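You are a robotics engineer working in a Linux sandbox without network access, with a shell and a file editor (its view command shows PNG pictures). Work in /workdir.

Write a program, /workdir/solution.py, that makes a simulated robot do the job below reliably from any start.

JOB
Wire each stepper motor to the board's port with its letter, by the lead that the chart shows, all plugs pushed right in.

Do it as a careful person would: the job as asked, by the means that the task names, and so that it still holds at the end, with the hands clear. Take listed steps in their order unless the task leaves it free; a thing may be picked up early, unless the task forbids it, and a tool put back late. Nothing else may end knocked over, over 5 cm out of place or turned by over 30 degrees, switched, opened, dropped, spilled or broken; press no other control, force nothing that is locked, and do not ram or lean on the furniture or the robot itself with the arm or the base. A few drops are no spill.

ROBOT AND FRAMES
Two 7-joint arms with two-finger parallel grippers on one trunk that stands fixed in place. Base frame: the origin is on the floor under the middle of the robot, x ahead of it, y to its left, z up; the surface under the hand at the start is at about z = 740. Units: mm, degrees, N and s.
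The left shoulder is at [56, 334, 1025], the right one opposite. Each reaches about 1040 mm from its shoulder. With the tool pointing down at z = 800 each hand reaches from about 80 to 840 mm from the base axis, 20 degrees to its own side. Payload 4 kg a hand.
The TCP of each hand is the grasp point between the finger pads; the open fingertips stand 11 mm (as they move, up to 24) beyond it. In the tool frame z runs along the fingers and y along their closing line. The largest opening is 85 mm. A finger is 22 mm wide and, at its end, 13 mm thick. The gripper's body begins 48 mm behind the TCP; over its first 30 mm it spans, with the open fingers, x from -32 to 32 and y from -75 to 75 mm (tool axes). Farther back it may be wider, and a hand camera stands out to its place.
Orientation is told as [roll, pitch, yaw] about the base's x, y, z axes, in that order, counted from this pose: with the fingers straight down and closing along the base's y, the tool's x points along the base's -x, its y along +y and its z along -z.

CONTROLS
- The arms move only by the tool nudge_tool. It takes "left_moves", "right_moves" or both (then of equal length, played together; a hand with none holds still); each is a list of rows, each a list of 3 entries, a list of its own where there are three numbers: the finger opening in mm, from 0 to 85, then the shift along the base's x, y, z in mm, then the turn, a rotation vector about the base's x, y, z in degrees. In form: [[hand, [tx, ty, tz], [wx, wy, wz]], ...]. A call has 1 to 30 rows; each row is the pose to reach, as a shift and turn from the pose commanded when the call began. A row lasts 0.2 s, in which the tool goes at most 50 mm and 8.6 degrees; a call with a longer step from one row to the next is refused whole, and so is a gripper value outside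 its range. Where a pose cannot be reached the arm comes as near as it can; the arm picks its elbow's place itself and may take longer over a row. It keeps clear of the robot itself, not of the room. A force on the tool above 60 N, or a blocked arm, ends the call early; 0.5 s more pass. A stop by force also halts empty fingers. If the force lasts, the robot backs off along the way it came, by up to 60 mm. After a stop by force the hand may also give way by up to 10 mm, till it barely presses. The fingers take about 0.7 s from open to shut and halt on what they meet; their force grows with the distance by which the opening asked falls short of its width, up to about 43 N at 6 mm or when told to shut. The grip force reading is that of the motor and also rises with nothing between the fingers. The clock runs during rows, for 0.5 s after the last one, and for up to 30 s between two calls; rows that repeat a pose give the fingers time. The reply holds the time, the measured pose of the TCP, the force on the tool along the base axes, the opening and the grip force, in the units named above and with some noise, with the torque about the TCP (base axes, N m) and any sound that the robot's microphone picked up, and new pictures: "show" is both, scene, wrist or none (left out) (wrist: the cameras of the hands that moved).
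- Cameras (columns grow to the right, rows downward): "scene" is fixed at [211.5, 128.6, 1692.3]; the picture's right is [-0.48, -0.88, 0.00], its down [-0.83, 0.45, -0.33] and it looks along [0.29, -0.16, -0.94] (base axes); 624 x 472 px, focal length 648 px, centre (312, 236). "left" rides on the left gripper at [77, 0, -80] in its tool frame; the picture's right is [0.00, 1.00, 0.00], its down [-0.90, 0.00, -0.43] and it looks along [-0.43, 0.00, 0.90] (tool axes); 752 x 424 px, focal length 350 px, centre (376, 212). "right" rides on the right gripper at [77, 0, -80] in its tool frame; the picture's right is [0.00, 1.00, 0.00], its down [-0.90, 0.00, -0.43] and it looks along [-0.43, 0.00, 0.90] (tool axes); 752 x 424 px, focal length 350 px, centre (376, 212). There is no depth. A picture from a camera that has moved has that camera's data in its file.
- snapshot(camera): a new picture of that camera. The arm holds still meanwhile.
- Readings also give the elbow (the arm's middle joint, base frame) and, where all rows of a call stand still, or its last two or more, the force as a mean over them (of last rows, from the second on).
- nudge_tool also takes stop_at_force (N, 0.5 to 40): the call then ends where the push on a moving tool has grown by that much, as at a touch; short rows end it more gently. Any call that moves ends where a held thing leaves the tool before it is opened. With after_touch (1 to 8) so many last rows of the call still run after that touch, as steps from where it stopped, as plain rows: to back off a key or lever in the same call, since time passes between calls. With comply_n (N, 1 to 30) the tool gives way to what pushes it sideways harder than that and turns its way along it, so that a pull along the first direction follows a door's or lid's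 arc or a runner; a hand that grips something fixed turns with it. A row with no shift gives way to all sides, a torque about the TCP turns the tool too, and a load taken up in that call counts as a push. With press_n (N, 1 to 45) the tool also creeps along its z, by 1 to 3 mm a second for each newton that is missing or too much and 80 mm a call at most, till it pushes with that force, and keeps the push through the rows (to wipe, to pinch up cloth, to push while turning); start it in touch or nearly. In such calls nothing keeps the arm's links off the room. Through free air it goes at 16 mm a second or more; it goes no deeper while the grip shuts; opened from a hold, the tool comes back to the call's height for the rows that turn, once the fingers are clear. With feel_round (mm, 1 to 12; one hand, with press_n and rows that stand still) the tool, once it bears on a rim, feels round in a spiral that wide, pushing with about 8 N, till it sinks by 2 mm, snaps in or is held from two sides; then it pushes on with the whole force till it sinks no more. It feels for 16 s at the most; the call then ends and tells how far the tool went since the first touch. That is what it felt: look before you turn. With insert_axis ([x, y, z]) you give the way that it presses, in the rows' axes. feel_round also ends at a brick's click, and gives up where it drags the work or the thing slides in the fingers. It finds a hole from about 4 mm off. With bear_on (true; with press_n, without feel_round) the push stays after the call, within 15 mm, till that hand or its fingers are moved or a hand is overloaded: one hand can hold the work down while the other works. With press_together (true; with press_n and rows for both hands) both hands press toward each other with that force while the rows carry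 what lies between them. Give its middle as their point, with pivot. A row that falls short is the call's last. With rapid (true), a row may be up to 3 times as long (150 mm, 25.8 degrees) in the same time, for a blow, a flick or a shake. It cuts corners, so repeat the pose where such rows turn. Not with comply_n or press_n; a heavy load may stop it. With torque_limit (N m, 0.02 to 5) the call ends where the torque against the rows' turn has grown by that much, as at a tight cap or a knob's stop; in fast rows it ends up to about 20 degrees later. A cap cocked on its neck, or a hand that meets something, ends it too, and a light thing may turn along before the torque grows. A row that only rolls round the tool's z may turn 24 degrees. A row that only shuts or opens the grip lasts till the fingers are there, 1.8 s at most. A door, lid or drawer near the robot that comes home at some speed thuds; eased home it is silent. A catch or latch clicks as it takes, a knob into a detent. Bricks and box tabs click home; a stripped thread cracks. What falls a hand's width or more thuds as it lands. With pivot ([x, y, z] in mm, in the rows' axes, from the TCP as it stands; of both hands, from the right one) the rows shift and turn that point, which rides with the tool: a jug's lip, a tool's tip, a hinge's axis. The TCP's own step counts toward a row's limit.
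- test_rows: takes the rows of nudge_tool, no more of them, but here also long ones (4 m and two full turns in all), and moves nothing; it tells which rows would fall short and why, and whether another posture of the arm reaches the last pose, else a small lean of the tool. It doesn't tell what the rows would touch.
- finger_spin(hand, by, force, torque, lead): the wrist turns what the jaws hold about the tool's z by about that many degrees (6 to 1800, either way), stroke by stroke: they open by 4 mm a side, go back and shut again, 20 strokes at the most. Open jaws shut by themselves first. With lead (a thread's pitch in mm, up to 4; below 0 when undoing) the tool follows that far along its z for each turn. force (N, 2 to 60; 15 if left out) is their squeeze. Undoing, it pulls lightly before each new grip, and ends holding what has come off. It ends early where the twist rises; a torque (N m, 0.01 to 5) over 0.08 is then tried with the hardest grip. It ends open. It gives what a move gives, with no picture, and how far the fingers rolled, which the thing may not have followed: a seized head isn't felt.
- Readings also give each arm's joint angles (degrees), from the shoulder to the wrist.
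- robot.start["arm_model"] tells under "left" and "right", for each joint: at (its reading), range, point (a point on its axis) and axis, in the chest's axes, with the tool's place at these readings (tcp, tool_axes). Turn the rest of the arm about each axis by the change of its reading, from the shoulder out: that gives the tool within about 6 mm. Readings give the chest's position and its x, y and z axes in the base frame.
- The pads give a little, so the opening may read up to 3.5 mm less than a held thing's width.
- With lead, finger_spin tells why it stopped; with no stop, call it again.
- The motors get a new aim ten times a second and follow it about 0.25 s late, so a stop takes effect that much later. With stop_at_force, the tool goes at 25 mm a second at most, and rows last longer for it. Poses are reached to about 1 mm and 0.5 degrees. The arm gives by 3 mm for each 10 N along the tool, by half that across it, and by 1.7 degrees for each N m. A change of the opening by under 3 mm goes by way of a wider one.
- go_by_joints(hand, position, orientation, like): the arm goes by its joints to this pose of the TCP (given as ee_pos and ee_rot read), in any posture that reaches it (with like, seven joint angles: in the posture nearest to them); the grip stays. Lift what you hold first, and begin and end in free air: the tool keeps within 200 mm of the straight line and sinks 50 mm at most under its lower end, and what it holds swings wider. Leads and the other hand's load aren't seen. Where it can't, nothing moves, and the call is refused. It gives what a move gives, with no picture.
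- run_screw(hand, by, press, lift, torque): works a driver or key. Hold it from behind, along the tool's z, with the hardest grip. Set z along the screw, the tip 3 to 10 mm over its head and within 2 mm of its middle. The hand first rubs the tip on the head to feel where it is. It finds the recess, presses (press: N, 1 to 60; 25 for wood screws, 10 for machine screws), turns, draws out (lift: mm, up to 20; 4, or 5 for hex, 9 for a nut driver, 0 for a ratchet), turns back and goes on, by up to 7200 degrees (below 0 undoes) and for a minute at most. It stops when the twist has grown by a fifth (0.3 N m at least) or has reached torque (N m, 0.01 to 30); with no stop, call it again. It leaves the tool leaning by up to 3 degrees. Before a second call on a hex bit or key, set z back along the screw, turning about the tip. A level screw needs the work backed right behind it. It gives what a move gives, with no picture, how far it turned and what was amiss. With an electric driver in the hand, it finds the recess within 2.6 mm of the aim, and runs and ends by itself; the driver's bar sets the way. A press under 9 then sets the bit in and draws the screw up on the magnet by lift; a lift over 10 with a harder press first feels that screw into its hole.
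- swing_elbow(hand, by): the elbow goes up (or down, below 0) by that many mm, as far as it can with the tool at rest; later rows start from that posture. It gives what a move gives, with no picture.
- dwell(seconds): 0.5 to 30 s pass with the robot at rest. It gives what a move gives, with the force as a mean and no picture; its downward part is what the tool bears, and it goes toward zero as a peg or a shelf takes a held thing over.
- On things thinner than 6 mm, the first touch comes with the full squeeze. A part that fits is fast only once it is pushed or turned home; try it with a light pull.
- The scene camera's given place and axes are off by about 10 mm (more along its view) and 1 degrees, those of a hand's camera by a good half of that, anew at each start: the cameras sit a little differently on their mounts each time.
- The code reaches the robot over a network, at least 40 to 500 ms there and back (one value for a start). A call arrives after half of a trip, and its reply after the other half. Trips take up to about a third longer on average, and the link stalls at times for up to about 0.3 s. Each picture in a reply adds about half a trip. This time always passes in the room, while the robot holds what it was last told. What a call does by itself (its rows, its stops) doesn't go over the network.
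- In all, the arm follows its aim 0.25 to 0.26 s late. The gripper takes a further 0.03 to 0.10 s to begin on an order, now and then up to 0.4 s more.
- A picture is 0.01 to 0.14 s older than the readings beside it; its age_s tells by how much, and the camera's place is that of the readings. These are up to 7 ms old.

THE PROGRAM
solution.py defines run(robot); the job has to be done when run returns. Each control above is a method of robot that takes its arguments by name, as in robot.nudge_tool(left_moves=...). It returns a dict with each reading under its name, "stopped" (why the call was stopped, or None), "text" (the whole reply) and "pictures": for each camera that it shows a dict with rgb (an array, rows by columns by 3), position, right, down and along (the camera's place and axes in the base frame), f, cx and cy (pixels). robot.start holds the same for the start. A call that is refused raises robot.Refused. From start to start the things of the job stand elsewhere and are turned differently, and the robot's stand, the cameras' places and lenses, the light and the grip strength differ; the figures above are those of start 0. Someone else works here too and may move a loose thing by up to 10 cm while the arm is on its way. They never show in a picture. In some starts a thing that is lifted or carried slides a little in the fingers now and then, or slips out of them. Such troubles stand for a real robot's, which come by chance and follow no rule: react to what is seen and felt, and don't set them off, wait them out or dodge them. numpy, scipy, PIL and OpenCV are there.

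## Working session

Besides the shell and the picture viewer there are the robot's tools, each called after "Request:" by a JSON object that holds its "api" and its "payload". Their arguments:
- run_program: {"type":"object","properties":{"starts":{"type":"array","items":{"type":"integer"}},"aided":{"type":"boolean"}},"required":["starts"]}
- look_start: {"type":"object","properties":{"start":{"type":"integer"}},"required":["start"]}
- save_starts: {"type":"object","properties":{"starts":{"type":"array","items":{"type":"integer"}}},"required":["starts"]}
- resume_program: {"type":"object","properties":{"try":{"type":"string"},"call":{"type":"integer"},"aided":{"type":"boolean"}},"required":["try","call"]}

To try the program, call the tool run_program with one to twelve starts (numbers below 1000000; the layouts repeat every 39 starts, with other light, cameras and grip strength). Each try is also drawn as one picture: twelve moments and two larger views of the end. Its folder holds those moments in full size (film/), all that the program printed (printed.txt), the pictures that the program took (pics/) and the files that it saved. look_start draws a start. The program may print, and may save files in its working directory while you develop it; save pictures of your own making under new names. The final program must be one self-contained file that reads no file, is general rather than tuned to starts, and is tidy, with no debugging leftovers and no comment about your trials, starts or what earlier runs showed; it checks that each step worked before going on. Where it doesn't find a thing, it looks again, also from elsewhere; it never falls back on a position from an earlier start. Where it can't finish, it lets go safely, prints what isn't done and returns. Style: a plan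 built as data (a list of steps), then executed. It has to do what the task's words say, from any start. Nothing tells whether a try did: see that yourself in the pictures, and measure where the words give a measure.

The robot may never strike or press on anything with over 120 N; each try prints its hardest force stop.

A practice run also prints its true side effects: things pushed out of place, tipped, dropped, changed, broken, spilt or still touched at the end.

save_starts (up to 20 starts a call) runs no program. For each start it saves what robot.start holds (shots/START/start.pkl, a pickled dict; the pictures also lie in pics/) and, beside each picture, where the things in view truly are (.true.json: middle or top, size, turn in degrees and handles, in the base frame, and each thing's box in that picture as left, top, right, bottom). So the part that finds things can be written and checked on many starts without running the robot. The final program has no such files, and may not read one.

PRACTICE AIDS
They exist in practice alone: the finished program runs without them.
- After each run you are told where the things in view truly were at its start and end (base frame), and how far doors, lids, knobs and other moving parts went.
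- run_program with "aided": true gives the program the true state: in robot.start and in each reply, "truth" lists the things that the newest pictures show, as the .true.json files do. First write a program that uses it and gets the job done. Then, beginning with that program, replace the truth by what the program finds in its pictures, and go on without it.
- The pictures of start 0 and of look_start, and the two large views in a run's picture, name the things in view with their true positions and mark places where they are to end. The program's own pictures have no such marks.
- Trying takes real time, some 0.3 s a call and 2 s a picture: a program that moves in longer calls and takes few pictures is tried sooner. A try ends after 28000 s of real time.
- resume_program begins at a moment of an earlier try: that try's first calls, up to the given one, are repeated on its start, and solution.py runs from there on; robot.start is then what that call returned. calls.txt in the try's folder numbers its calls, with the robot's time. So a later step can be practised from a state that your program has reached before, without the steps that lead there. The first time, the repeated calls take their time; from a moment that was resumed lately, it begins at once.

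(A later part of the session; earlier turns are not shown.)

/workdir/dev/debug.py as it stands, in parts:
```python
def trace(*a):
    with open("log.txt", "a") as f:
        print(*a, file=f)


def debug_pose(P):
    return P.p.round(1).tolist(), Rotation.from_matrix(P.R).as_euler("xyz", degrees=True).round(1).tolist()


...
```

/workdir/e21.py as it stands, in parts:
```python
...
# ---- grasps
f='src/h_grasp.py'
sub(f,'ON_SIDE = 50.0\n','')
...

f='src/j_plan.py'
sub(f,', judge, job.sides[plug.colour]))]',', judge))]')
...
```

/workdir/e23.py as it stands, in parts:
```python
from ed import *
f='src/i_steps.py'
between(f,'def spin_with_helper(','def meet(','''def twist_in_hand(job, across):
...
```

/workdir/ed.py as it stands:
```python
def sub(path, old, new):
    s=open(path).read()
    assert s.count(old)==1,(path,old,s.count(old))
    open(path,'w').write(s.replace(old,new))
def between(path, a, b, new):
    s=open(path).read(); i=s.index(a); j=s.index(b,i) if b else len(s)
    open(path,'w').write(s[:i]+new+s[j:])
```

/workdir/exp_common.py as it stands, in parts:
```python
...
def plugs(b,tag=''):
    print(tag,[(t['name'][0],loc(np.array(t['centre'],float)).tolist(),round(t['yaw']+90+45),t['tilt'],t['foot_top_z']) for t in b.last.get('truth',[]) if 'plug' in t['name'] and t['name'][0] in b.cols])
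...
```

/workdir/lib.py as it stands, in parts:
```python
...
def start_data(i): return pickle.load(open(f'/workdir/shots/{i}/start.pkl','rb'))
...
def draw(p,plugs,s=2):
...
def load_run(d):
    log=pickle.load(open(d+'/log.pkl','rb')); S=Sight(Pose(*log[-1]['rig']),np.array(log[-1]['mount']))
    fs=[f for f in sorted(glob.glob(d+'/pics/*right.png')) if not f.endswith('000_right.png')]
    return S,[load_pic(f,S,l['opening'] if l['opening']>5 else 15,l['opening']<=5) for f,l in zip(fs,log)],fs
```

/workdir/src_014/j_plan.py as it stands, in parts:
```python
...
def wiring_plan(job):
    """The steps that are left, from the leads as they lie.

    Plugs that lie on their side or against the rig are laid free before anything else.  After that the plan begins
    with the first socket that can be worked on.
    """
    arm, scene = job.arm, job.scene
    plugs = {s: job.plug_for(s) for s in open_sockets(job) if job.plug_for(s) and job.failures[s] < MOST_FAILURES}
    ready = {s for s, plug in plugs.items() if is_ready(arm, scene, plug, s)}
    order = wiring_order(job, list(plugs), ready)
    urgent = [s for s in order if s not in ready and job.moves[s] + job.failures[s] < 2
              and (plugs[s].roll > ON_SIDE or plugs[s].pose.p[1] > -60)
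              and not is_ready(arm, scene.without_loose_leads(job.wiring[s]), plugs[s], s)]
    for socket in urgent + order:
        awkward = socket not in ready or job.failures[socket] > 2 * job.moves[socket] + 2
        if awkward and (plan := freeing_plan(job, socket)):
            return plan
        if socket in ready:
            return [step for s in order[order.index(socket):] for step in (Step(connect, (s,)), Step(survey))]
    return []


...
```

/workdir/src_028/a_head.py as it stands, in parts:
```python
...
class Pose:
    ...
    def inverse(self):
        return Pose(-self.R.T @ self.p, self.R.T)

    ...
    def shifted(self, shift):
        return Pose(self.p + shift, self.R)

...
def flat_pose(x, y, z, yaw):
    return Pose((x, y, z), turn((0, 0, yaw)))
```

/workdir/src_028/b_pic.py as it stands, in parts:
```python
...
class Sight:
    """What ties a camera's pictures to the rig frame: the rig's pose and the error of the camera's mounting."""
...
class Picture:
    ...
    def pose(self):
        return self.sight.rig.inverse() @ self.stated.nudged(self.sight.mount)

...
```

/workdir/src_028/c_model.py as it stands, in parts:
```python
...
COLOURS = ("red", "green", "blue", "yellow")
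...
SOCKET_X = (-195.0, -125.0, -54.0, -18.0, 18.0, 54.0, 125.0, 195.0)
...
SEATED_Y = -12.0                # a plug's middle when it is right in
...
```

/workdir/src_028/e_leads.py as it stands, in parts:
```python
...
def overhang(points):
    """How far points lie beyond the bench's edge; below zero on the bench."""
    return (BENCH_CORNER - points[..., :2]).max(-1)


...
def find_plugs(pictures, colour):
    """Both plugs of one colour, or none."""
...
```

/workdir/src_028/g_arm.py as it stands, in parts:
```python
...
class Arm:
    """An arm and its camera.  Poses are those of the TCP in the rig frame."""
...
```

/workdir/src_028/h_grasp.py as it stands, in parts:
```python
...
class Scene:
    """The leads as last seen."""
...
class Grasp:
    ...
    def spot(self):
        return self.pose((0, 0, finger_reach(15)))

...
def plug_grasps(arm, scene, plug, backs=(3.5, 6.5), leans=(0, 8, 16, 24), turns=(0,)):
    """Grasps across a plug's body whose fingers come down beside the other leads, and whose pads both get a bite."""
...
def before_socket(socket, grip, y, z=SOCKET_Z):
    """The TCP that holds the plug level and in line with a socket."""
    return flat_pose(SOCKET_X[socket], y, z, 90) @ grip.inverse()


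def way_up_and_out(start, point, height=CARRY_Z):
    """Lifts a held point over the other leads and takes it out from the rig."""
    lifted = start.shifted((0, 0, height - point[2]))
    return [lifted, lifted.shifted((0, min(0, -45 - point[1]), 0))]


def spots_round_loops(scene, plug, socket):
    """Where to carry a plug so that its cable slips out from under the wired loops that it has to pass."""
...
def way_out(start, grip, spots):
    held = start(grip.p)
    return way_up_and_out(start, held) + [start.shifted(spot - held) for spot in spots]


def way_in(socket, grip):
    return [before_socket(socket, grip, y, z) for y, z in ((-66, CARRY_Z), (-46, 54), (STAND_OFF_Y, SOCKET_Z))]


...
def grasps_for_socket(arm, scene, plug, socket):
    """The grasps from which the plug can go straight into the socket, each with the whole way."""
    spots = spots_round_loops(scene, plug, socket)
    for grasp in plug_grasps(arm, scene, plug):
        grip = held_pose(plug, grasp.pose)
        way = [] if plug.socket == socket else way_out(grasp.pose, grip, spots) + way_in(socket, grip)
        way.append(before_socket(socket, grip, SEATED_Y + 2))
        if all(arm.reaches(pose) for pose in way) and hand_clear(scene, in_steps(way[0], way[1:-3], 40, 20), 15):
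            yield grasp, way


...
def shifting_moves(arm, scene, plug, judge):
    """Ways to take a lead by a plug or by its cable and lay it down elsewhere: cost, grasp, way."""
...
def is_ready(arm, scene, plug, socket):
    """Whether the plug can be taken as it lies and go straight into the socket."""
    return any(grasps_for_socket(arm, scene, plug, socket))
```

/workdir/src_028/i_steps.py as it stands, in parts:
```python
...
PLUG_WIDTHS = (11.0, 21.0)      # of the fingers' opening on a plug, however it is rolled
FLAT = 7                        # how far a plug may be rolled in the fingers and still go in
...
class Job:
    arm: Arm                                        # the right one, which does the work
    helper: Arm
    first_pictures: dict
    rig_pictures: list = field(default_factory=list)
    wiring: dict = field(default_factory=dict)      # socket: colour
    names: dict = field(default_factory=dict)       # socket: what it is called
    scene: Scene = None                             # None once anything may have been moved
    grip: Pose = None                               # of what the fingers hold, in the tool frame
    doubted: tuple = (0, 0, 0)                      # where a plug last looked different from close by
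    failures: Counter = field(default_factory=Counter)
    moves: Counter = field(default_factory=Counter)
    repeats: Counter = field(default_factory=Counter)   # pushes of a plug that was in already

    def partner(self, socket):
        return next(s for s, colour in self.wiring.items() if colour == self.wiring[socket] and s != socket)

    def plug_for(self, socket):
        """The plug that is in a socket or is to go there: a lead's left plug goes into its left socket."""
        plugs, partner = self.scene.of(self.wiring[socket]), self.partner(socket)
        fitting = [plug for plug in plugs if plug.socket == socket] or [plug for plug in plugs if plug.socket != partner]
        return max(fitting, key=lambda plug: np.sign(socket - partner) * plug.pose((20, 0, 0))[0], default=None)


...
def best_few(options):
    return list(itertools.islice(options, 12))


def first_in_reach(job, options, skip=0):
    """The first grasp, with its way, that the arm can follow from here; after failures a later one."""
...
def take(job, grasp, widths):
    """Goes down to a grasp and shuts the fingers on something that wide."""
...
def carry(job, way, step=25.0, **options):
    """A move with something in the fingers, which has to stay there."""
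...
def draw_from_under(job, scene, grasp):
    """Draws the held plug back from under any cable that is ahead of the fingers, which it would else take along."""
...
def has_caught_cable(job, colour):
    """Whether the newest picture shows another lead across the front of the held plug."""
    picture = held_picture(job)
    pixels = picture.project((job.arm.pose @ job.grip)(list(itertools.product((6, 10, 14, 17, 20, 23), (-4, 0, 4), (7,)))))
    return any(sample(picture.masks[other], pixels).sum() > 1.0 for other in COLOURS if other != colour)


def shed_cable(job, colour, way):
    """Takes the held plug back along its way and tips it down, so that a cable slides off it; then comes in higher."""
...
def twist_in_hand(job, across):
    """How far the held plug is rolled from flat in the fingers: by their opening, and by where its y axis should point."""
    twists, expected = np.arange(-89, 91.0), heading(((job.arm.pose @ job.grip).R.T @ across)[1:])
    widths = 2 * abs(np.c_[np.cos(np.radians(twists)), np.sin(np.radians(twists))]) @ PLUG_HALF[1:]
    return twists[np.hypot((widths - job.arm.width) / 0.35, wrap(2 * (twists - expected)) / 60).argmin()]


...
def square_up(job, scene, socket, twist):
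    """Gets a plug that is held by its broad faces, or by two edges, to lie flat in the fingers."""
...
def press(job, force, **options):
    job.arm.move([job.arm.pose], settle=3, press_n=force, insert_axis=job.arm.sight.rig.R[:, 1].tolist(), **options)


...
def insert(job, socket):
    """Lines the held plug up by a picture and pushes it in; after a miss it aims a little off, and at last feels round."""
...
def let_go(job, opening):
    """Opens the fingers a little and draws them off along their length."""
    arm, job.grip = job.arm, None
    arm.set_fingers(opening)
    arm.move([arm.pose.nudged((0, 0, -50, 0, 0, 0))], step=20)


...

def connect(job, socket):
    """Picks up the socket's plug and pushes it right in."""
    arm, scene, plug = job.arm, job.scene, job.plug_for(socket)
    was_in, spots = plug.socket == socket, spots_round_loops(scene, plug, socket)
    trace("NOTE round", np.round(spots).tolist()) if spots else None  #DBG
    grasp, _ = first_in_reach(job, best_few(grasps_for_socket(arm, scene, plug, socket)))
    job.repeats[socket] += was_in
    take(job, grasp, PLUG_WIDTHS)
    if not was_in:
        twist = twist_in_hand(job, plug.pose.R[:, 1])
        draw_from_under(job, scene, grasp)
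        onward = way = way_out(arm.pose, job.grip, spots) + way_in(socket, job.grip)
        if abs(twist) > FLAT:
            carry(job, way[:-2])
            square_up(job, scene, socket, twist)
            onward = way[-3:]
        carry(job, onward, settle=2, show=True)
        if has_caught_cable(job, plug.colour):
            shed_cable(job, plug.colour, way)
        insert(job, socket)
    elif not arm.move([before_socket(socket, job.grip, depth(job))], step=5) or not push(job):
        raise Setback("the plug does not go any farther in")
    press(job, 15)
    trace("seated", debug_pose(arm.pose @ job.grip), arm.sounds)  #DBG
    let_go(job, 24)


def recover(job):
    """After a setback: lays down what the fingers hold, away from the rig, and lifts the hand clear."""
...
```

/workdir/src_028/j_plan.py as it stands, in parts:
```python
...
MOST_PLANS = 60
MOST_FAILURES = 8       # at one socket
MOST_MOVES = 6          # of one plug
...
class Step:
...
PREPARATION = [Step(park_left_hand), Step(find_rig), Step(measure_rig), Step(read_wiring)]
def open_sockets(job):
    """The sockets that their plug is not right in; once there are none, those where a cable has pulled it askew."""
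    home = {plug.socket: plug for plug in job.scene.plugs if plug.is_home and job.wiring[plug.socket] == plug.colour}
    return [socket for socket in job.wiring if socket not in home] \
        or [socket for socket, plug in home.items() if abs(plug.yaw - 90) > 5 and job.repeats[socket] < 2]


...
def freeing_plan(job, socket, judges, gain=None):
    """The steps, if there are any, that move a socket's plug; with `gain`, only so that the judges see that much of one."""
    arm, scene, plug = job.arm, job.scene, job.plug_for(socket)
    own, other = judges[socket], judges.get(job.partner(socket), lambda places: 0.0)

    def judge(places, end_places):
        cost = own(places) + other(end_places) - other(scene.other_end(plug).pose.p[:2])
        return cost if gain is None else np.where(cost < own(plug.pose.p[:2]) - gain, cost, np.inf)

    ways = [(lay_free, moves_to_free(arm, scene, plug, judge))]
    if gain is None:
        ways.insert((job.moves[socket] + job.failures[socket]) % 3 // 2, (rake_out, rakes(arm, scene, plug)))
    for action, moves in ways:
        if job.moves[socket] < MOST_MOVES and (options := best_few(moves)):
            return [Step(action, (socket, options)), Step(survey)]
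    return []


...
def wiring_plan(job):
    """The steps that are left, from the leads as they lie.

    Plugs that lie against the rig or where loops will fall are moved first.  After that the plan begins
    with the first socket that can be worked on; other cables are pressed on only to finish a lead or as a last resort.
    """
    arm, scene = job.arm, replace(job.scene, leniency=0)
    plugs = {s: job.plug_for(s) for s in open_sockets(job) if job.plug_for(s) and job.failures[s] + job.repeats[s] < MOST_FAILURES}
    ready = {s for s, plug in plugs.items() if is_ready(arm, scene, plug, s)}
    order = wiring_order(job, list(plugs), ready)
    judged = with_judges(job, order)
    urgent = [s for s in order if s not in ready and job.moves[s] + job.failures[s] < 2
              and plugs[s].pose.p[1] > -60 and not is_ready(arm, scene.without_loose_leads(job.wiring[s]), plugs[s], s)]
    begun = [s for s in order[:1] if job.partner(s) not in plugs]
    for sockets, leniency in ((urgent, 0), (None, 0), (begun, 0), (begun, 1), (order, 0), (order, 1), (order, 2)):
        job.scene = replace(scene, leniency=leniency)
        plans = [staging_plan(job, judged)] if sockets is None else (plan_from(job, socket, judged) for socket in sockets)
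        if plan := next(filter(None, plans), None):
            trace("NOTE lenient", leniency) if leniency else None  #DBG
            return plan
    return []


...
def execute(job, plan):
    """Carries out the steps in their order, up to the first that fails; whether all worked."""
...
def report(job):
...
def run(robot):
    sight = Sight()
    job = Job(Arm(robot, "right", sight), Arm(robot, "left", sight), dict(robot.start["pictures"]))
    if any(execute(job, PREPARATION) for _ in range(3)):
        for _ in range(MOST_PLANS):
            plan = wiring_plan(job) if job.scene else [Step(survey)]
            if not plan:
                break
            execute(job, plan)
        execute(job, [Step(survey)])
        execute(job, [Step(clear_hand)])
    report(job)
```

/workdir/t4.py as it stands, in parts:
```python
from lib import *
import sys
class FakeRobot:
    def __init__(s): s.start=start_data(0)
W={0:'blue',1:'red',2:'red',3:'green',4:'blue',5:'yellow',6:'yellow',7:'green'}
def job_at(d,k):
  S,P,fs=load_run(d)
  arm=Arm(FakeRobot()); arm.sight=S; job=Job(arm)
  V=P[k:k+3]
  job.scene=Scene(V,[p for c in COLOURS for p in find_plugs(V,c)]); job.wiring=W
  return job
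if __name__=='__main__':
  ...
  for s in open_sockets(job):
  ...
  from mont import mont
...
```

```bash
cd /workdir; cat > e24.py <<'EOF'
from ed import *
f='src/i_steps.py'
between(f,'def connect(job, socket):','    press(job, 15)\n','''def connect(job, socket):
    """Picks up the socket's plug, or draws it out if it is not properly in, and pushes it right in."""
    arm, scene, plug = job.arm, job.scene, job.plug_for(socket)
    spots = spots_round_loops(scene, plug, socket)
    trace("NOTE round", np.round(spots).tolist()) if spots else None  #DBG
    grasp, _ = first_in_reach(job, best_few(grasps_for_socket(arm, scene, plug, socket)))
    job.repeats[socket] += plug.is_home
    take(job, grasp, PLUG_WIDTHS)
    twist = twist_in_hand(job, plug.pose.R[:, 1])
    if plug.socket is None:
        draw_from_under(job, scene, grasp)
    else:
        trace("NOTE unplug")  #DBG
        carry(job, [arm.pose.shifted((0, -30, 0))], step=5)
    onward = way = way_out(arm.pose, job.grip, spots) + way_in(socket, job.grip)
    if abs(twist) > FLAT:
        carry(job, way[:-2])
        square_up(job, scene, socket, twist)
        onward = way[-3:]
    carry(job, onward, settle=2, show=True)
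    if has_caught_cable(job, plug.colour):
        shed_cable(job, plug.colour, way)
    insert(job, socket)
''')
sub(f,'# pushes of a plug that was in already','# how often a plug that sat askew was put in anew')
f='src/h_grasp.py'
sub(f,'''        way = [] if plug.socket == socket else way_out(grasp.pose, grip, spots) + way_in(socket, grip)
        way.append(before_socket(socket, grip, SEATED_Y + 2))
''','''        way = way_out(grasp.pose, grip, spots) + way_in(socket, grip) + [before_socket(socket, grip, SEATED_Y + 2)]
''')
f='src/j_plan.py'
sub(f,'''once there are none, those where a cable has pulled it askew."""''','''once there are none, those where it sits askew or looks amiss."""''')
sub(f,'''if abs(plug.yaw - 90) > 5 and job.repeats[socket] < 2]''','''if (abs(plug.yaw - 90) > 5 or plug.score < 1.45) and job.repeats[socket] < 2]''')
sub(f,'if job.moves[socket] < MOST_MOVES and (options','if plug.socket is None and job.moves[socket] < MOST_MOVES and (options')
sub(f,'job.failures[s] + job.repeats[s] < MOST_FAILURES','job.failures[s] < MOST_FAILURES')
EOF
python3 e24.py; cat > dev/force5.py <<'EOF'


def put(job, plug, x, y, yaw):
    arm = job.arm
    grasp, _ = first_in_reach(job, [(g, []) for g in best_few(plug_grasps(arm, job.scene, plug))])
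    take(job, grasp, PLUG_WIDTHS)
    at = lambda z: flat_pose(x, y, z, yaw) @ job.grip.inverse()
    carry(job, way_up_and_out(arm.pose, arm.pose(job.grip.p)) + [at(62), at(10)])
    let_go(job, 24)
    execute(job, [Step(survey)])


def run(robot):
    sight = Sight()
    job = Job(Arm(robot, "right", sight), Arm(robot, "left", sight), dict(robot.start["pictures"]))
    execute(job, PREPARATION + [Step(survey)])
    first = next(s for s in (0, 1, 6, 7) if is_ready(job.arm, job.scene, job.plug_for(s), s))
    execute(job, [Step(connect, (first,)), Step(survey)])
    far = job.plug_for(job.partner(first))
    for name, args in (("seated", lambda: (far, SOCKET_X[first] + np.sign(job.partner(first) - first) * 150, -290, -50 if first < 4 else 230)),
                       ("loose", lambda: (min((p for p in job.scene.plugs if p.colour != far.colour), key=lambda p: p.pose.p[1] + 0.2 * p.pose.p[0]), -130, -300, 215))):
        trace("NOTE hang", name)
        try:
            put(job, *args())
        except Setback as e:
            print("put failed", e); recover(job); execute(job, [Step(survey)])
    # a plug left half in
    arm, plug = job.arm, job.plug_for(first)
    if plug.socket is not None:
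        grasp, _ = first_in_reach(job, best_few(grasps_for_socket(arm, job.scene, plug, first)))
        take(job, grasp, PLUG_WIDTHS); carry(job, [arm.pose.shifted((0, -4.5, 0))], step=2); let_go(job, 24)
    for _ in range(MOST_PLANS):
        plan = wiring_plan(job) if job.scene else [Step(survey)]
        if not plan:
            break
        execute(job, plan)
    execute(job, [Step(survey)])
    execute(job, [Step(clear_hand)])
    report(job)
EOF
./build.sh dev dev/force5.py
```

```text
1931 solution.py
```

Request:
{"api": "run_program", "payload": {"starts": [49,52,66,69], "aided": true}}

```text
start 49: the program crashed; ended at 176 s after 57 calls; force stops 0; side effects: wh green lead a on the floor; wh green lead b on the floor; picture: runs/029_start49/film.png
truly, at the start (base frame, mm): green motor lead middle [518.0, -163.0, 743.0]; green plug middle [371.0, -55.0, 746.0], turned 54.0 degrees; green plug middle [664.0, -272.0, 746.0], turned -126.0 degrees; red motor lead middle [439.0, -34.0, 743.0]; red plug middle [303.0, 87.0, 746.0], turned 48.0 degrees; red plug middle [576.0, -155.0, 746.0], turned -132.0 degrees; yellow motor lead middle [599.0, -75.0, 743.0]; yellow plug middle [444.0, 20.0, 746.0], turned 58.0 degrees; yellow plug middle [754.0, -172.0, 746.0], turned -122.0 degrees; blue motor lead middle [511.0, 35.0, 743.0]; blue plug middle [364.0, 144.0, 746.0], turned 54.0 degrees; blue plug middle [658.0, -73.0, 746.0], turned -126.0 degrees; wiring chart middle [774.0, 188.0, 873.0], turned -46.0 degrees
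truly, at the end (base frame, mm): green motor lead middle [537.0, -410.0, 3.0]; green plug middle [372.0, -442.0, 6.0], turned 122.0 degrees; red motor lead middle [439.0, -34.0, 743.0]; red plug middle [303.0, 87.0, 746.0], turned 48.0 degrees; red plug middle [576.0, -155.0, 746.0], turned -132.0 degrees; yellow motor lead middle [599.0, -76.0, 743.0]; yellow plug middle [444.0, 20.0, 746.0], turned 58.0 degrees; yellow plug middle [754.0, -172.0, 746.0], turned -122.0 degrees; blue motor lead middle [331.0, 37.0, 749.0]; blue plug middle [428.0, 181.0, 780.0], turned -45.0 degrees; blue plug middle [274.0, -69.0, 644.0], turned 145.0 degrees
truly, parts that move: little finger link turns from 0 (shut) to 95 (open) degrees: 85 at the start, 85 to 85 on the way, 85 at the end; little finger tip turns from 0 (shut) to 95 (open) degrees: 85 at the start, 85 to 85 on the way, 85 at the end
Traceback (most recent call last):
  File "solution.py", line 1922, in run
    grasp, _ = first_in_reach(job, best_few(grasps_for_socket(arm, job.scene, plug, first)))
               ~~~~~~~~~~~~~~^^^^^^^^^^^^^^^^^^^^^^^^^^^^^^^^^^^^^^^^^^^^^^^^^^^^^^^^^^^^^^^
  File "solution.py", line 1307, in first_in_reach
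    raise Setback("the arm cannot reach the lead")
<run_path>.Setback: the arm cannot reach the lead

start 52: the program crashed; ended at 195 s after 59 calls; force stops 0; side effects: none; picture: runs/029_start52/film.png
truly, at the start (base frame, mm): green motor lead middle [407.0, -88.0, 743.0]; green plug middle [270.0, 33.0, 746.0], turned 48.0 degrees; green plug middle [542.0, -211.0, 746.0], turned -132.0 degrees; red motor lead middle [483.0, -115.0, 743.0]; red plug middle [357.0, 16.0, 746.0], turned 44.0 degrees; red plug middle [611.0, -245.0, 746.0], turned -136.0 degrees; yellow motor lead middle [466.0, 43.0, 743.0]; yellow plug middle [367.0, 195.0, 746.0], turned 33.0 degrees; yellow plug middle [565.0, -111.0, 746.0], turned -147.0 degrees; blue motor lead middle [466.0, 51.0, 744.0]; blue plug middle [311.0, 147.0, 746.0], turned 58.0 degrees; blue plug middle [622.0, -44.0, 746.0], turned -122.0 degrees; wiring chart middle [769.0, 161.0, 873.0], turned -44.0 degrees
truly, at the end (base frame, mm): green motor lead middle [407.0, -104.0, 744.0]; green plug middle [274.0, -49.0, 680.0], turned 80.0 degrees; green plug middle [545.0, -214.0, 746.0], turned -139.0 degrees; red motor lead middle [490.0, -109.0, 743.0]; red plug middle [358.0, 17.0, 746.0], turned 54.0 degrees; red plug middle [611.0, -245.0, 746.0], turned -136.0 degrees; yellow motor lead middle [466.0, 43.0, 743.0]; yellow plug middle [367.0, 195.0, 746.0], turned 33.0 degrees; yellow plug middle [565.0, -111.0, 746.0], turned -147.0 degrees; blue motor lead middle [348.0, 25.0, 754.0]; blue plug middle [428.0, 181.0, 780.0], turned -45.0 degrees; blue plug middle [303.0, -101.0, 661.0], turned 158.0 degrees
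truly, parts that move: little finger link turns from 0 (shut) to 95 (open) degrees: 85 at the start, 85 to 85 on the way, 85 at the end; little finger tip turns from 0 (shut) to 95 (open) degrees: 85 at the start, 85 to 85 on the way, 85 at the end
Traceback (most recent call last):
  File "solution.py", line 1922, in run
    grasp, _ = first_in_reach(job, best_few(grasps_for_socket(arm, job.scene, plug, first)))
               ~~~~~~~~~~~~~~^^^^^^^^^^^^^^^^^^^^^^^^^^^^^^^^^^^^^^^^^^^^^^^^^^^^^^^^^^^^^^^
  File "solution.py", line 1307, in first_in_reach
    raise Setback("the arm cannot reach the lead")
<run_path>.Setback: the arm cannot reach the lead

start 66: the program crashed; ended at 191 s after 59 calls; force stops 0; side effects: wh green lead a on the floor; wh green lead b on the floor; picture: runs/029_start66/film.png
truly, at the start (base frame, mm): green motor lead middle [518.0, -13.0, 743.0]; green plug middle [385.0, 112.0, 746.0], turned 46.0 degrees; green plug middle [650.0, -139.0, 746.0], turned -134.0 degrees; red motor lead middle [471.0, 58.0, 743.0]; red plug middle [342.0, 187.0, 746.0], turned 45.0 degrees; red plug middle [601.0, -71.0, 746.0], turned -135.0 degrees; yellow motor lead middle [618.0, 38.0, 743.0]; yellow plug middle [472.0, 147.0, 746.0], turned 53.0 degrees; yellow plug middle [764.0, -72.0, 746.0], turned -127.0 degrees; blue motor lead middle [581.0, 105.0, 743.0]; blue plug middle [445.0, 227.0, 746.0], turned 48.0 degrees; blue plug middle [717.0, -16.0, 746.0], turned -132.0 degrees
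truly, at the end (base frame, mm): green motor lead middle [597.0, -261.0, 4.0]; green plug middle [776.0, -290.0, 7.0], turned 88.0 degrees; green plug middle [430.0, -192.0, 7.0], turned -119.0 degrees; red motor lead middle [470.0, 57.0, 743.0]; red plug middle [340.0, 185.0, 746.0], turned 42.0 degrees; red plug middle [601.0, -70.0, 746.0], turned -135.0 degrees; yellow motor lead middle [618.0, 38.0, 743.0]; yellow plug middle [473.0, 149.0, 746.0], turned 52.0 degrees; yellow plug middle [763.0, -72.0, 746.0], turned -127.0 degrees; blue motor lead middle [368.0, 141.0, 749.0]; blue plug middle [463.0, 287.0, 780.0], turned -45.0 degrees; wiring chart middle [763.0, 323.0, 873.0], turned -47.0 degrees
truly, parts that move: little finger link turns from 0 (shut) to 95 (open) degrees: 85 at the start, 85 to 85 on the way, 85 at the end; little finger tip turns from 0 (shut) to 95 (open) degrees: 85 at the start, 85 to 85 on the way, 85 at the end
Traceback (most recent call last):
  File "solution.py", line 1922, in run
    grasp, _ = first_in_reach(job, best_few(grasps_for_socket(arm, job.scene, plug, first)))
               ~~~~~~~~~~~~~~^^^^^^^^^^^^^^^^^^^^^^^^^^^^^^^^^^^^^^^^^^^^^^^^^^^^^^^^^^^^^^^
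  File "solution.py", line 1307, in first_in_reach
    raise Setback("the arm cannot reach the lead")
<run_path>.Setback: the arm cannot reach the lead

start 69: the program crashed; ended at 189 s after 59 calls; force stops 0; side effects: wh green lead a on the floor; wh green lead b on the floor; picture: runs/029_start69/film.png
truly, at the start (base frame, mm): green motor lead middle [491.0, -95.0, 743.0]; green plug middle [367.0, 39.0, 746.0], turned 43.0 degrees; green plug middle [614.0, -230.0, 746.0], turned -138.0 degrees; red motor lead middle [509.0, -32.0, 743.0]; red plug middle [372.0, 89.0, 746.0], turned 49.0 degrees; red plug middle [646.0, -152.0, 746.0], turned -131.0 degrees; yellow motor lead middle [447.0, 78.0, 743.0]; yellow plug middle [318.0, 207.0, 746.0], turned 45.0 degrees; yellow plug middle [575.0, -52.0, 746.0], turned -135.0 degrees; blue motor lead middle [560.0, 49.0, 743.0]; blue plug middle [423.0, 170.0, 746.0], turned 48.0 degrees; blue plug middle [697.0, -72.0, 746.0], turned -132.0 degrees; wiring chart middle [763.0, 252.0, 873.0], turned -49.0 degrees
truly, at the end (base frame, mm): green motor lead middle [521.0, -274.0, 6.0]; green plug middle [680.0, -361.0, 7.0], turned -43.0 degrees; green plug middle [383.0, -156.0, 8.0], turned -48.0 degrees; red motor lead middle [509.0, -32.0, 743.0]; red plug middle [372.0, 89.0, 746.0], turned 49.0 degrees; red plug middle [646.0, -152.0, 746.0], turned -131.0 degrees; yellow motor lead middle [447.0, 78.0, 743.0]; yellow plug middle [318.0, 207.0, 746.0], turned 45.0 degrees; yellow plug middle [575.0, -52.0, 746.0], turned -135.0 degrees; blue motor lead middle [331.0, 108.0, 749.0]; blue plug middle [428.0, 251.0, 780.0], turned -45.0 degrees
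truly, parts that move: little finger link turns from 0 (shut) to 95 (open) degrees: 85 at the start, 85 to 85 on the way, 85 at the end; little finger tip turns from 0 (shut) to 95 (open) degrees: 85 at the start, 85 to 85 on the way, 85 at the end
Traceback (most recent call last):
  File "solution.py", line 1922, in run
    grasp, _ = first_in_reach(job, best_few(grasps_for_socket(arm, job.scene, plug, first)))
               ~~~~~~~~~~~~~~^^^^^^^^^^^^^^^^^^^^^^^^^^^^^^^^^^^^^^^^^^^^^^^^^^^^^^^^^^^^^^^
  File "solution.py", line 1307, in first_in_reach
    raise Setback("the arm cannot reach the lead")
<run_path>.Setback: the arm cannot reach the lead
```

```bash
cd /workdir; tail -22 runs/029_start52/log.txt | cut -c1-200; cat cs.py | head -50
```

```text
      t160.4 [-125.0, -297.0, 30.4] y-145.1 l7.7 r-0.2 F [-0.2, -0.2, 0.4] o 15.4 q [2, 60, -68, 122, -116, -53, 62]   
      t161.9 [-124.8, -296.9, 30.7] y-145.2 l7.7 r-0.2 F [0.2, -0.1, -0.0] o 24.1 q [2, 60, -68, 122, -116, -54, 62]   
      t163.3 [-118.7, -291.3, 81.0] y-145.2 l7.7 r-0.3 F [0.8, -0.6, -0.2] o 24.1 q [-2, 56, -75, 118, -124, -59, 68]   
STEP survey ()
      t167.8 [-120.1, -133.5, 255.0] y90.0 l-3.1 r0.0 F [0.1, -0.0, -0.1] o 85.0 q [24, 38, -46, 74, -155, -82, -23] PIC22  
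      t170.0 [0.4, -188.8, 232.0] y89.8 l8.1 r0.0 F [0.4, -0.3, -0.2] o 85.0 q [-3, 27, -50, 98, -156, -58, -9] PIC23  
      t172.4 [129.5, -132.3, 255.3] y90.0 l-2.9 r0.1 F [0.6, 0.1, 0.8] o 85.0 q [2, 44, -44, 62, -151, -87, 5] PIC24  
NOTE doubtful ['green', 'blue']
      t180.5 [246.7, -121.7, 218.9] y60.1 l-0.3 r-0.1 F [0.9, -0.0, 0.2] o 85.0 q [-2, 51, -37, 51, -152, -86, -10] PIC25  
NOTE doubtful ['green', 'blue']
      t187.2 [1.7, -100.4, 166.3] y89.8 l10.2 r0.0 F [-0.7, 0.2, -0.1] o 85.0 q [7, 40, -45, 90, -146, -53, -16] PIC26  
NOTE doubtful ['green', 'blue']
      t194.8 [-260.5, -124.2, 219.3] y120.2 l-0.2 r0.3 F [-0.7, -0.3, 0.2] o 85.0 q [37, 44, -52, 73, -146, -78, -12] PIC27  
   seen red ([235.4, -183.7, 6.5], [0.5, -0.6, 0.0]) 1.77 
   seen red ([-129.5, -177.6, 6.5], [-0.6, 0.4, -171.1]) 1.62 
   seen green ([166.4, -208.2, 6.6], [-0.7, -0.2, -3.9]) 1.76 
   seen green ([-170.6, -306.0, 6.5], [0.0, 0.0, -141.9]) 0.0 
   seen blue ([-195.0, -11.2, 40.1], [1.3, -1.4, 91.7]) 1.61 socket 0
   seen blue ([-72.2, -347.6, 6.5], [0.0, 0.0, -69.3]) 0.0 
   seen yellow ([108.0, -121.9, 6.7], [2.3, 0.4, -11.0]) 1.78 
   seen yellow ([-248.9, -45.1, 6.8], [-3.4, -1.2, 167.4]) 1.64 
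   truth [('b', [-195.3, -12.1, 40.0], 90), ('b', [-84.6, -300.0, -79.0], -67), ('g', [-141.9, -283.7, -60.0], 215), ('g', [166.5, -209.1, 6.0], -4), ('r', [-129.0, -177.7, 6.0], 189), ('r', [235.1, -
from t4 import *
import re,os
def scenes(d):
    out=pickle.load(open(f'cache/{d}.pkl','rb'))
    for s in out:
        sc=Scene([],[Plug(c,Pose(p,R),score,cable) for c,p,R,score,cable in s['plugs']]); sc.__dict__['crossings']=s['crossings']
        s['scene']=sc
        st=[l for l in s['log'] if l.startswith('STEP') and not l.startswith(('STEP review','STEP survey'))]
        s['step']=(st[0].split()[1],int(st[0][-3])) if st and st[0][-3].isdigit() else (None,None)
    return out
def job_of(s):
    arm=Arm(FakeRobot()); arm.sight=Sight(Pose(*s['rig'])); job=Job(arm); job.wiring=W; job.scene=s['scene']; return job
ALL=sorted(os.path.basename(f)[:-4] for f in glob.glob('cache/*.pkl'))
def loop_line(sc,c):
    a,b=sc.of(c); return np.r_[[a.pose.p],a.cable,b.cable[::-1],[b.pose.p]]
```

```bash
cd /workdir; grep -n "FakeRobot" -A6 t4.py | head -20; cat > off.py <<'EOF'
# offline helpers: job_at(RUN, pics)
from lib import *
import lib
W=dict(enumerate("blue red red green blue yellow yellow green".split()))
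class FakeRobot:
    start=start_data(0)
    class Refused(Exception): pass
def job_at(run,ks):
    S,P,fs=load_run('runs/'+run); job=Job(Arm(FakeRobot(),'right',S),Arm(FakeRobot(),'left',S),{}); job.wiring=W
    pics=[P[k] for k in ks]; job.scene=Scene(pics,[p for c in COLOURS for p in find_plugs(pics,c)]); return job,P
def say(job,plan):
    if not plan: return 'no plan'
    k=plan[0].arguments[0]; txt='%s%d %s'%(plan[0].action.__name__[:4],k,job.plug_for(k).pose.p[:2].round().astype(int))
    if len(plan[0].arguments)>1:
        g,w=plan[0].arguments[1][0]; txt+=' by %s%d %s->%s c%s'%('' if g.plug is job.plug_for(k) else 'far',g.along,g.spot[:2].round().astype(int),w[-1]((0,0,24))[:2].round().astype(int),getattr(g,'note',[''])[0])
    return txt
EOF
python3 - <<'EOF'
from off import *
job,P=job_at('029_start52',range(22,28))
p=job.plug_for(0); print(debug_pose(p.pose),p.is_home)
G=list(plug_grasps(job.arm,job.scene,p)); print(len(G),len(list(grasps_for_socket(job.arm,job.scene,p,0))))
print(say(job,wiring_plan(job)))
for s in (4,3):
    q=job.plug_for(s); print(s,q.pose.p,q.cable[[0,-1]],len(q.cable))
    for len_ in (0,2):
        sc=replace(job.scene,leniency=len_)
        M=sorted(shifting_moves(job.arm,sc,q,lambda a,b:0.0),key=lambda m:m[0]); print(len(M),[(round(c,1),g.plug is q,g.along,g.spot.round(),w[-1].p.round()) for c,g,w in M[:3]])
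cv2.imwrite('v/a.png',np.hstack([draw(P[k],job.scene.plugs,1) for k in (22,23)]))
EOF
```

```text
3:class FakeRobot:
4-    def __init__(s): s.start=start_data(0)
5-W={0:'blue',1:'red',2:'red',3:'green',4:'blue',5:'yellow',6:'yellow',7:'green'}
6-def job_at(d,k):
7-  S,P,fs=load_run(d)
8:  arm=Arm(FakeRobot()); arm.sight=S; job=Job(arm)
9-  V=P[k:k+3]
10-  job.scene=Scene(V,[p for c in COLOURS for p in find_plugs(V,c)]); job.wiring=W
11-  return job
12-if __name__=='__main__':
13-  job=job_at(sys.argv[1],int(sys.argv[2])); arm=job.arm; t=time.time()
14-  print([(s.action.__name__,s.arguments) for s in wiring_plan(job) if s.arguments],round(time.time()-t,1))
([-195.0, -11.2, 40.1], [1.3, -1.4, 91.7]) True
0 0
order 10.8 (4, 1, 2, 6, 5, 3, 7) {1, 2, 5, 6, 7}
NOTE stage 5 10.1 2.6
lay_5 [-249  -45] by 0 [-246  -46]->[-246 -146] c7.12
4 [ -72.22215904 -347.64377803    6.5       ] [[ -79.63300462 -327.99487558    2.        ]
 [-140.88247574 -187.82448892   25.51131738]] 21
3 [(np.float64(12.1), True, 108.0, array([-114., -231.,   10.]), array([-34., -71.,  35.])), (np.float64(12.2), True, 108.0, array([-114., -231.,   10.]), array([-14., -71.,  35.])), (np.float64(13.0), True, 108.0, array([-114., -231.,   10.]), array([-54., -71.,  35.]))]
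3 [(np.float64(12.1), True, 108.0, array([-114., -231.,   10.]), array([-34., -71.,  35.])), (np.float64(12.2), True, 108.0, array([-114., -231.,   10.]), array([-14., -71.,  35.])), (np.float64(13.0), True, 108.0, array([-114., -231.,   10.]), array([-54., -71.,  35.]))]
3 [-170.620783   -306.00135923    6.5       ] [[-154.10439617 -293.03181931    2.        ]
 [ -20.54907709 -215.08448907   15.98454379]] 21
39 [(np.float64(7.2), True, 92.0, array([ -83., -240.,    4.]), array([-123., -120.,   29.])), (np.float64(7.5), True, 92.0, array([ -83., -240.,    4.]), array([-143., -120.,   29.])), (np.float64(7.7), True, 92.0, array([ -83., -240.,    4.]), array([-143., -100.,   29.]))]
39 [(np.float64(7.2), True, 92.0, array([ -83., -240.,    4.]), array([-123., -120.,   29.])), (np.float64(7.5), True, 92.0, array([ -83., -240.,    4.]), array([-143., -120.,   29.])), (np.float64(7.7), True, 92.0, array([ -83., -240.,    4.]), array([-143., -100.,   29.]))]
```

View /workdir/v/a.png

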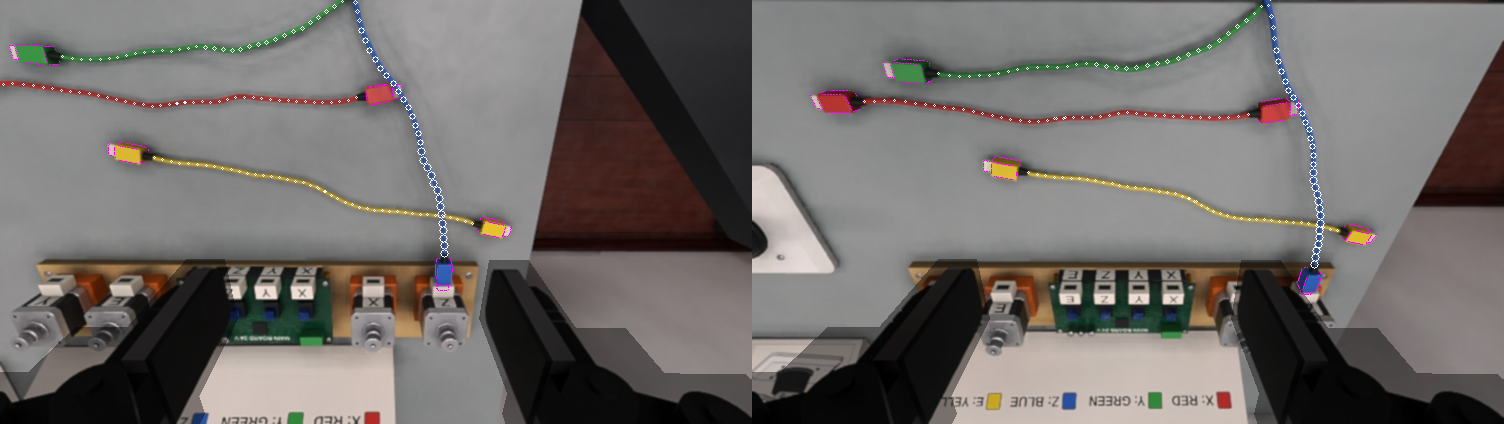

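```bash
cd /workdir; cat > e25.py <<'EOF'
from ed import *
f='src/h_grasp.py'
sub(f,'''    spots = spots_round_loops(scene, plug, socket)
    for grasp in plug_grasps(arm, scene, plug):''','''    spots = spots_round_loops(scene, plug, socket)
    if plug.is_home:
        scene = replace(scene, plugs=[other for other in scene.plugs if other is not plug])
    for grasp in plug_grasps(arm, scene, plug):''')
f='src/j_plan.py'
sub(f,'and plugs[s].pose.p[1] > -60 and not is_ready(','and (plugs[s].pose.p[1] > -60 or overhang(plugs[s].pose.p) > 0)\n              and not is_ready(')
sub(f,'Plugs that lie against the rig or where','Plugs that hang over the edge, lie against the rig or where')
sub('dev/force5.py','-130, -300, 215','-130, -272, 200')
sub('dev/force5.py','''    if plug.socket is not None:
''','''    with suppress(Setback):
''')
EOF
python3 e25.py; python3 - <<'EOF'
from off import *
job,P=job_at('029_start52',range(22,28))
p=job.plug_for(0); print(len(list(grasps_for_socket(job.arm,job.scene,p,0))))
print(say(job,wiring_plan(job)))
import glob
for r in ('028_start234','028_start257','028_start263','028_start262'):
    n=len(pickle.load(open(f'runs/{r}/log.pkl','rb'))); job,P=job_at(r,range(n-3,n))
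    print(r,[len(list(grasps_for_socket(job.arm,job.scene,job.plug_for(s),s))) for s in range(8)])
EOF
./build.sh dev dev/force5.py
```

```text
42
order 10.8 (4, 1, 2, 6, 5, 3, 7) {1, 2, 5, 6, 7}
lay_4 [ -72 -348] by 108 [-114 -231]->[-34 -71] c13.04
028_start234 [42, 42, 42, 40, 40, 42, 40, 30]
028_start257 [42, 42, 38, 40, 42, 42, 42, 40]
028_start263 [26, 30, 30, 26, 28, 30, 30, 26]
028_start262 [26, 30, 30, 28, 26, 30, 30, 26]
1934 solution.py
```

Request:
{"api": "run_program", "payload": {"starts": [49,52,66,69], "aided": true}}

```text
start 49: the program ran to its end; ended at 580 s after 240 calls; force stops 0; side effects: wh green lead a on the floor; wh green lead b on the floor; picture: runs/030_start49/film.png
truly, at the start (base frame, mm): green motor lead middle [518.0, -163.0, 743.0]; green plug middle [371.0, -55.0, 746.0], turned 54.0 degrees; green plug middle [664.0, -272.0, 746.0], turned -126.0 degrees; red motor lead middle [439.0, -34.0, 743.0]; red plug middle [303.0, 87.0, 746.0], turned 48.0 degrees; red plug middle [576.0, -155.0, 746.0], turned -132.0 degrees; yellow motor lead middle [599.0, -75.0, 743.0]; yellow plug middle [444.0, 20.0, 746.0], turned 58.0 degrees; yellow plug middle [754.0, -172.0, 746.0], turned -122.0 degrees; blue motor lead middle [511.0, 35.0, 743.0]; blue plug middle [364.0, 144.0, 746.0], turned 54.0 degrees; blue plug middle [658.0, -73.0, 746.0], turned -126.0 degrees; wiring chart middle [774.0, 188.0, 873.0], turned -46.0 degrees
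truly, at the end (base frame, mm): green motor lead middle [532.0, -393.0, 7.0]; green plug middle [379.0, -295.0, 7.0], turned 137.0 degrees; red motor lead middle [435.0, 42.0, 761.0]; red plug middle [477.0, 131.0, 780.0], turned -45.0 degrees; red plug middle [528.0, 81.0, 780.0], turned -45.0 degrees; yellow motor lead middle [567.0, -93.0, 762.0]; yellow plug middle [604.0, 4.0, 780.0], turned -45.0 degrees; yellow plug middle [655.0, -46.0, 780.0], turned -45.0 degrees; blue motor lead middle [444.0, 47.0, 765.0]; blue plug middle [428.0, 178.0, 780.0], turned -40.0 degrees; blue plug middle [579.0, 30.0, 780.0], turned -45.0 degrees; wiring chart middle [774.0, 188.0, 873.0], turned -46.0 degrees
truly, parts that move: little finger link turns from 0 (shut) to 95 (open) degrees: 85 at the start, 85 to 85 on the way, 85 at the end; little finger tip turns from 0 (shut) to 95 (open) degrees: 85 at the start, 85 to 85 on the way, 85 at the end
Not done: the green plug in motor Y, the green plug in port Y

start 52: the program ran to its end; ended at 658 s after 241 calls; force stops 0; side effects: wh green lead a on the floor; wh green lead b on the floor; picture: runs/030_start52/film.png
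truly, at the start (base frame, mm): green motor lead middle [407.0, -88.0, 743.0]; green plug middle [270.0, 33.0, 746.0], turned 48.0 degrees; green plug middle [542.0, -211.0, 746.0], turned -132.0 degrees; red motor lead middle [483.0, -115.0, 743.0]; red plug middle [357.0, 16.0, 746.0], turned 44.0 degrees; red plug middle [611.0, -245.0, 746.0], turned -136.0 degrees; yellow motor lead middle [466.0, 43.0, 743.0]; yellow plug middle [367.0, 195.0, 746.0], turned 33.0 degrees; yellow plug middle [565.0, -111.0, 746.0], turned -147.0 degrees; blue motor lead middle [466.0, 51.0, 744.0]; blue plug middle [311.0, 147.0, 746.0], turned 58.0 degrees; blue plug middle [622.0, -44.0, 746.0], turned -122.0 degrees; wiring chart middle [769.0, 161.0, 873.0], turned -44.0 degrees
truly, at the end (base frame, mm): green motor lead middle [420.0, -346.0, 3.0]; green plug middle [291.0, -218.0, 6.0], turned 48.0 degrees; red motor lead middle [432.0, 44.0, 762.0]; red plug middle [478.0, 131.0, 780.0], turned -45.0 degrees; red plug middle [528.0, 81.0, 780.0], turned -45.0 degrees; yellow motor lead middle [556.0, -47.0, 763.0]; yellow plug middle [604.0, 5.0, 781.0], turned -45.0 degrees; yellow plug middle [654.0, -46.0, 780.0], turned -45.0 degrees; blue motor lead middle [446.0, 50.0, 758.0]; blue plug middle [428.0, 180.0, 780.0], turned -42.0 degrees; blue plug middle [579.0, 30.0, 780.0], turned -45.0 degrees; wiring chart middle [769.0, 161.0, 873.0], turned -44.0 degrees
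truly, parts that move: little finger link turns from 0 (shut) to 95 (open) degrees: 85 at the start, 85 to 85 on the way, 85 at the end; little finger tip turns from 0 (shut) to 95 (open) degrees: 85 at the start, 85 to 85 on the way, 85 at the end
Not done: the green plug in motor Y, the green plug in port Y

start 66: the program ran to its end; ended at 835 s after 312 calls; force stops 0; side effects: wh green lead a on the floor; wh green lead b on the floor; picture: runs/030_start66/film.png
truly, at the start (base frame, mm): green motor lead middle [518.0, -13.0, 743.0]; green plug middle [385.0, 112.0, 746.0], turned 46.0 degrees; green plug middle [650.0, -139.0, 746.0], turned -134.0 degrees; red motor lead middle [471.0, 58.0, 743.0]; red plug middle [342.0, 187.0, 746.0], turned 45.0 degrees; red plug middle [601.0, -71.0, 746.0], turned -135.0 degrees; yellow motor lead middle [618.0, 38.0, 743.0]; yellow plug middle [472.0, 147.0, 746.0], turned 53.0 degrees; yellow plug middle [764.0, -72.0, 746.0], turned -127.0 degrees; blue motor lead middle [581.0, 105.0, 743.0]; blue plug middle [445.0, 227.0, 746.0], turned 48.0 degrees; blue plug middle [717.0, -16.0, 746.0], turned -132.0 degrees
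truly, at the end (base frame, mm): green motor lead middle [599.0, -304.0, 3.0]; green plug middle [773.0, -358.0, 6.0], turned -110.0 degrees; green plug middle [421.0, -270.0, 6.0], turned 85.0 degrees; red motor lead middle [467.0, 150.0, 762.0]; red plug middle [513.0, 237.0, 780.0], turned -45.0 degrees; red plug middle [563.0, 187.0, 780.0], turned -45.0 degrees; yellow motor lead middle [599.0, 55.0, 762.0]; yellow plug middle [640.0, 110.0, 781.0], turned -45.0 degrees; yellow plug middle [690.0, 61.0, 780.0], turned -45.0 degrees; blue motor lead middle [482.0, 157.0, 760.0]; blue plug middle [463.0, 287.0, 780.0], turned -45.0 degrees; blue plug middle [614.0, 136.0, 780.0], turned -45.0 degrees; wiring chart middle [763.0, 323.0, 873.0], turned -47.0 degrees
truly, parts that move: little finger link turns from 0 (shut) to 95 (open) degrees: 85 at the start, 85 to 85 on the way, 85 at the end; little finger tip turns from 0 (shut) to 95 (open) degrees: 85 at the start, 85 to 85 on the way, 85 at the end
Not done: the green plug in motor Y, the green plug in port Y

start 69: the program ran to its end; ended at 677 s after 259 calls; force stops 0; side effects: wh green lead a on the floor; wh green lead b on the floor; picture: runs/030_start69/film.png
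truly, at the start (base frame, mm): green motor lead middle [491.0, -95.0, 743.0]; green plug middle [367.0, 39.0, 746.0], turned 43.0 degrees; green plug middle [614.0, -230.0, 746.0], turned -138.0 degrees; red motor lead middle [509.0, -32.0, 743.0]; red plug middle [372.0, 89.0, 746.0], turned 49.0 degrees; red plug middle [646.0, -152.0, 746.0], turned -131.0 degrees; yellow motor lead middle [447.0, 78.0, 743.0]; yellow plug middle [318.0, 207.0, 746.0], turned 45.0 degrees; yellow plug middle [575.0, -52.0, 746.0], turned -135.0 degrees; blue motor lead middle [560.0, 49.0, 743.0]; blue plug middle [423.0, 170.0, 746.0], turned 48.0 degrees; blue plug middle [697.0, -72.0, 746.0], turned -132.0 degrees; wiring chart middle [763.0, 252.0, 873.0], turned -49.0 degrees
truly, at the end (base frame, mm): green motor lead middle [505.0, -250.0, 6.0]; green plug middle [655.0, -354.0, 7.0], turned -63.0 degrees; green plug middle [359.0, -139.0, 8.0], turned -39.0 degrees; red motor lead middle [432.0, 115.0, 762.0]; red plug middle [477.0, 202.0, 780.0], turned -45.0 degrees; red plug middle [528.0, 152.0, 780.0], turned -45.0 degrees; yellow motor lead middle [567.0, -22.0, 762.0]; yellow plug middle [604.0, 75.0, 780.0], turned -45.0 degrees; yellow plug middle [654.0, 25.0, 780.0], turned -45.0 degrees; blue motor lead middle [445.0, 120.0, 764.0]; blue plug middle [428.0, 251.0, 780.0], turned -43.0 degrees; blue plug middle [578.0, 101.0, 780.0], turned -45.0 degrees; wiring chart middle [763.0, 252.0, 873.0], turned -49.0 degrees
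truly, parts that move: little finger link turns from 0 (shut) to 95 (open) degrees: 85 at the start, 85 to 85 on the way, 85 at the end; little finger tip turns from 0 (shut) to 95 (open) degrees: 85 at the start, 85 to 85 on the way, 85 at the end
Not done: the green plug in motor Y, the green plug in port Y
```

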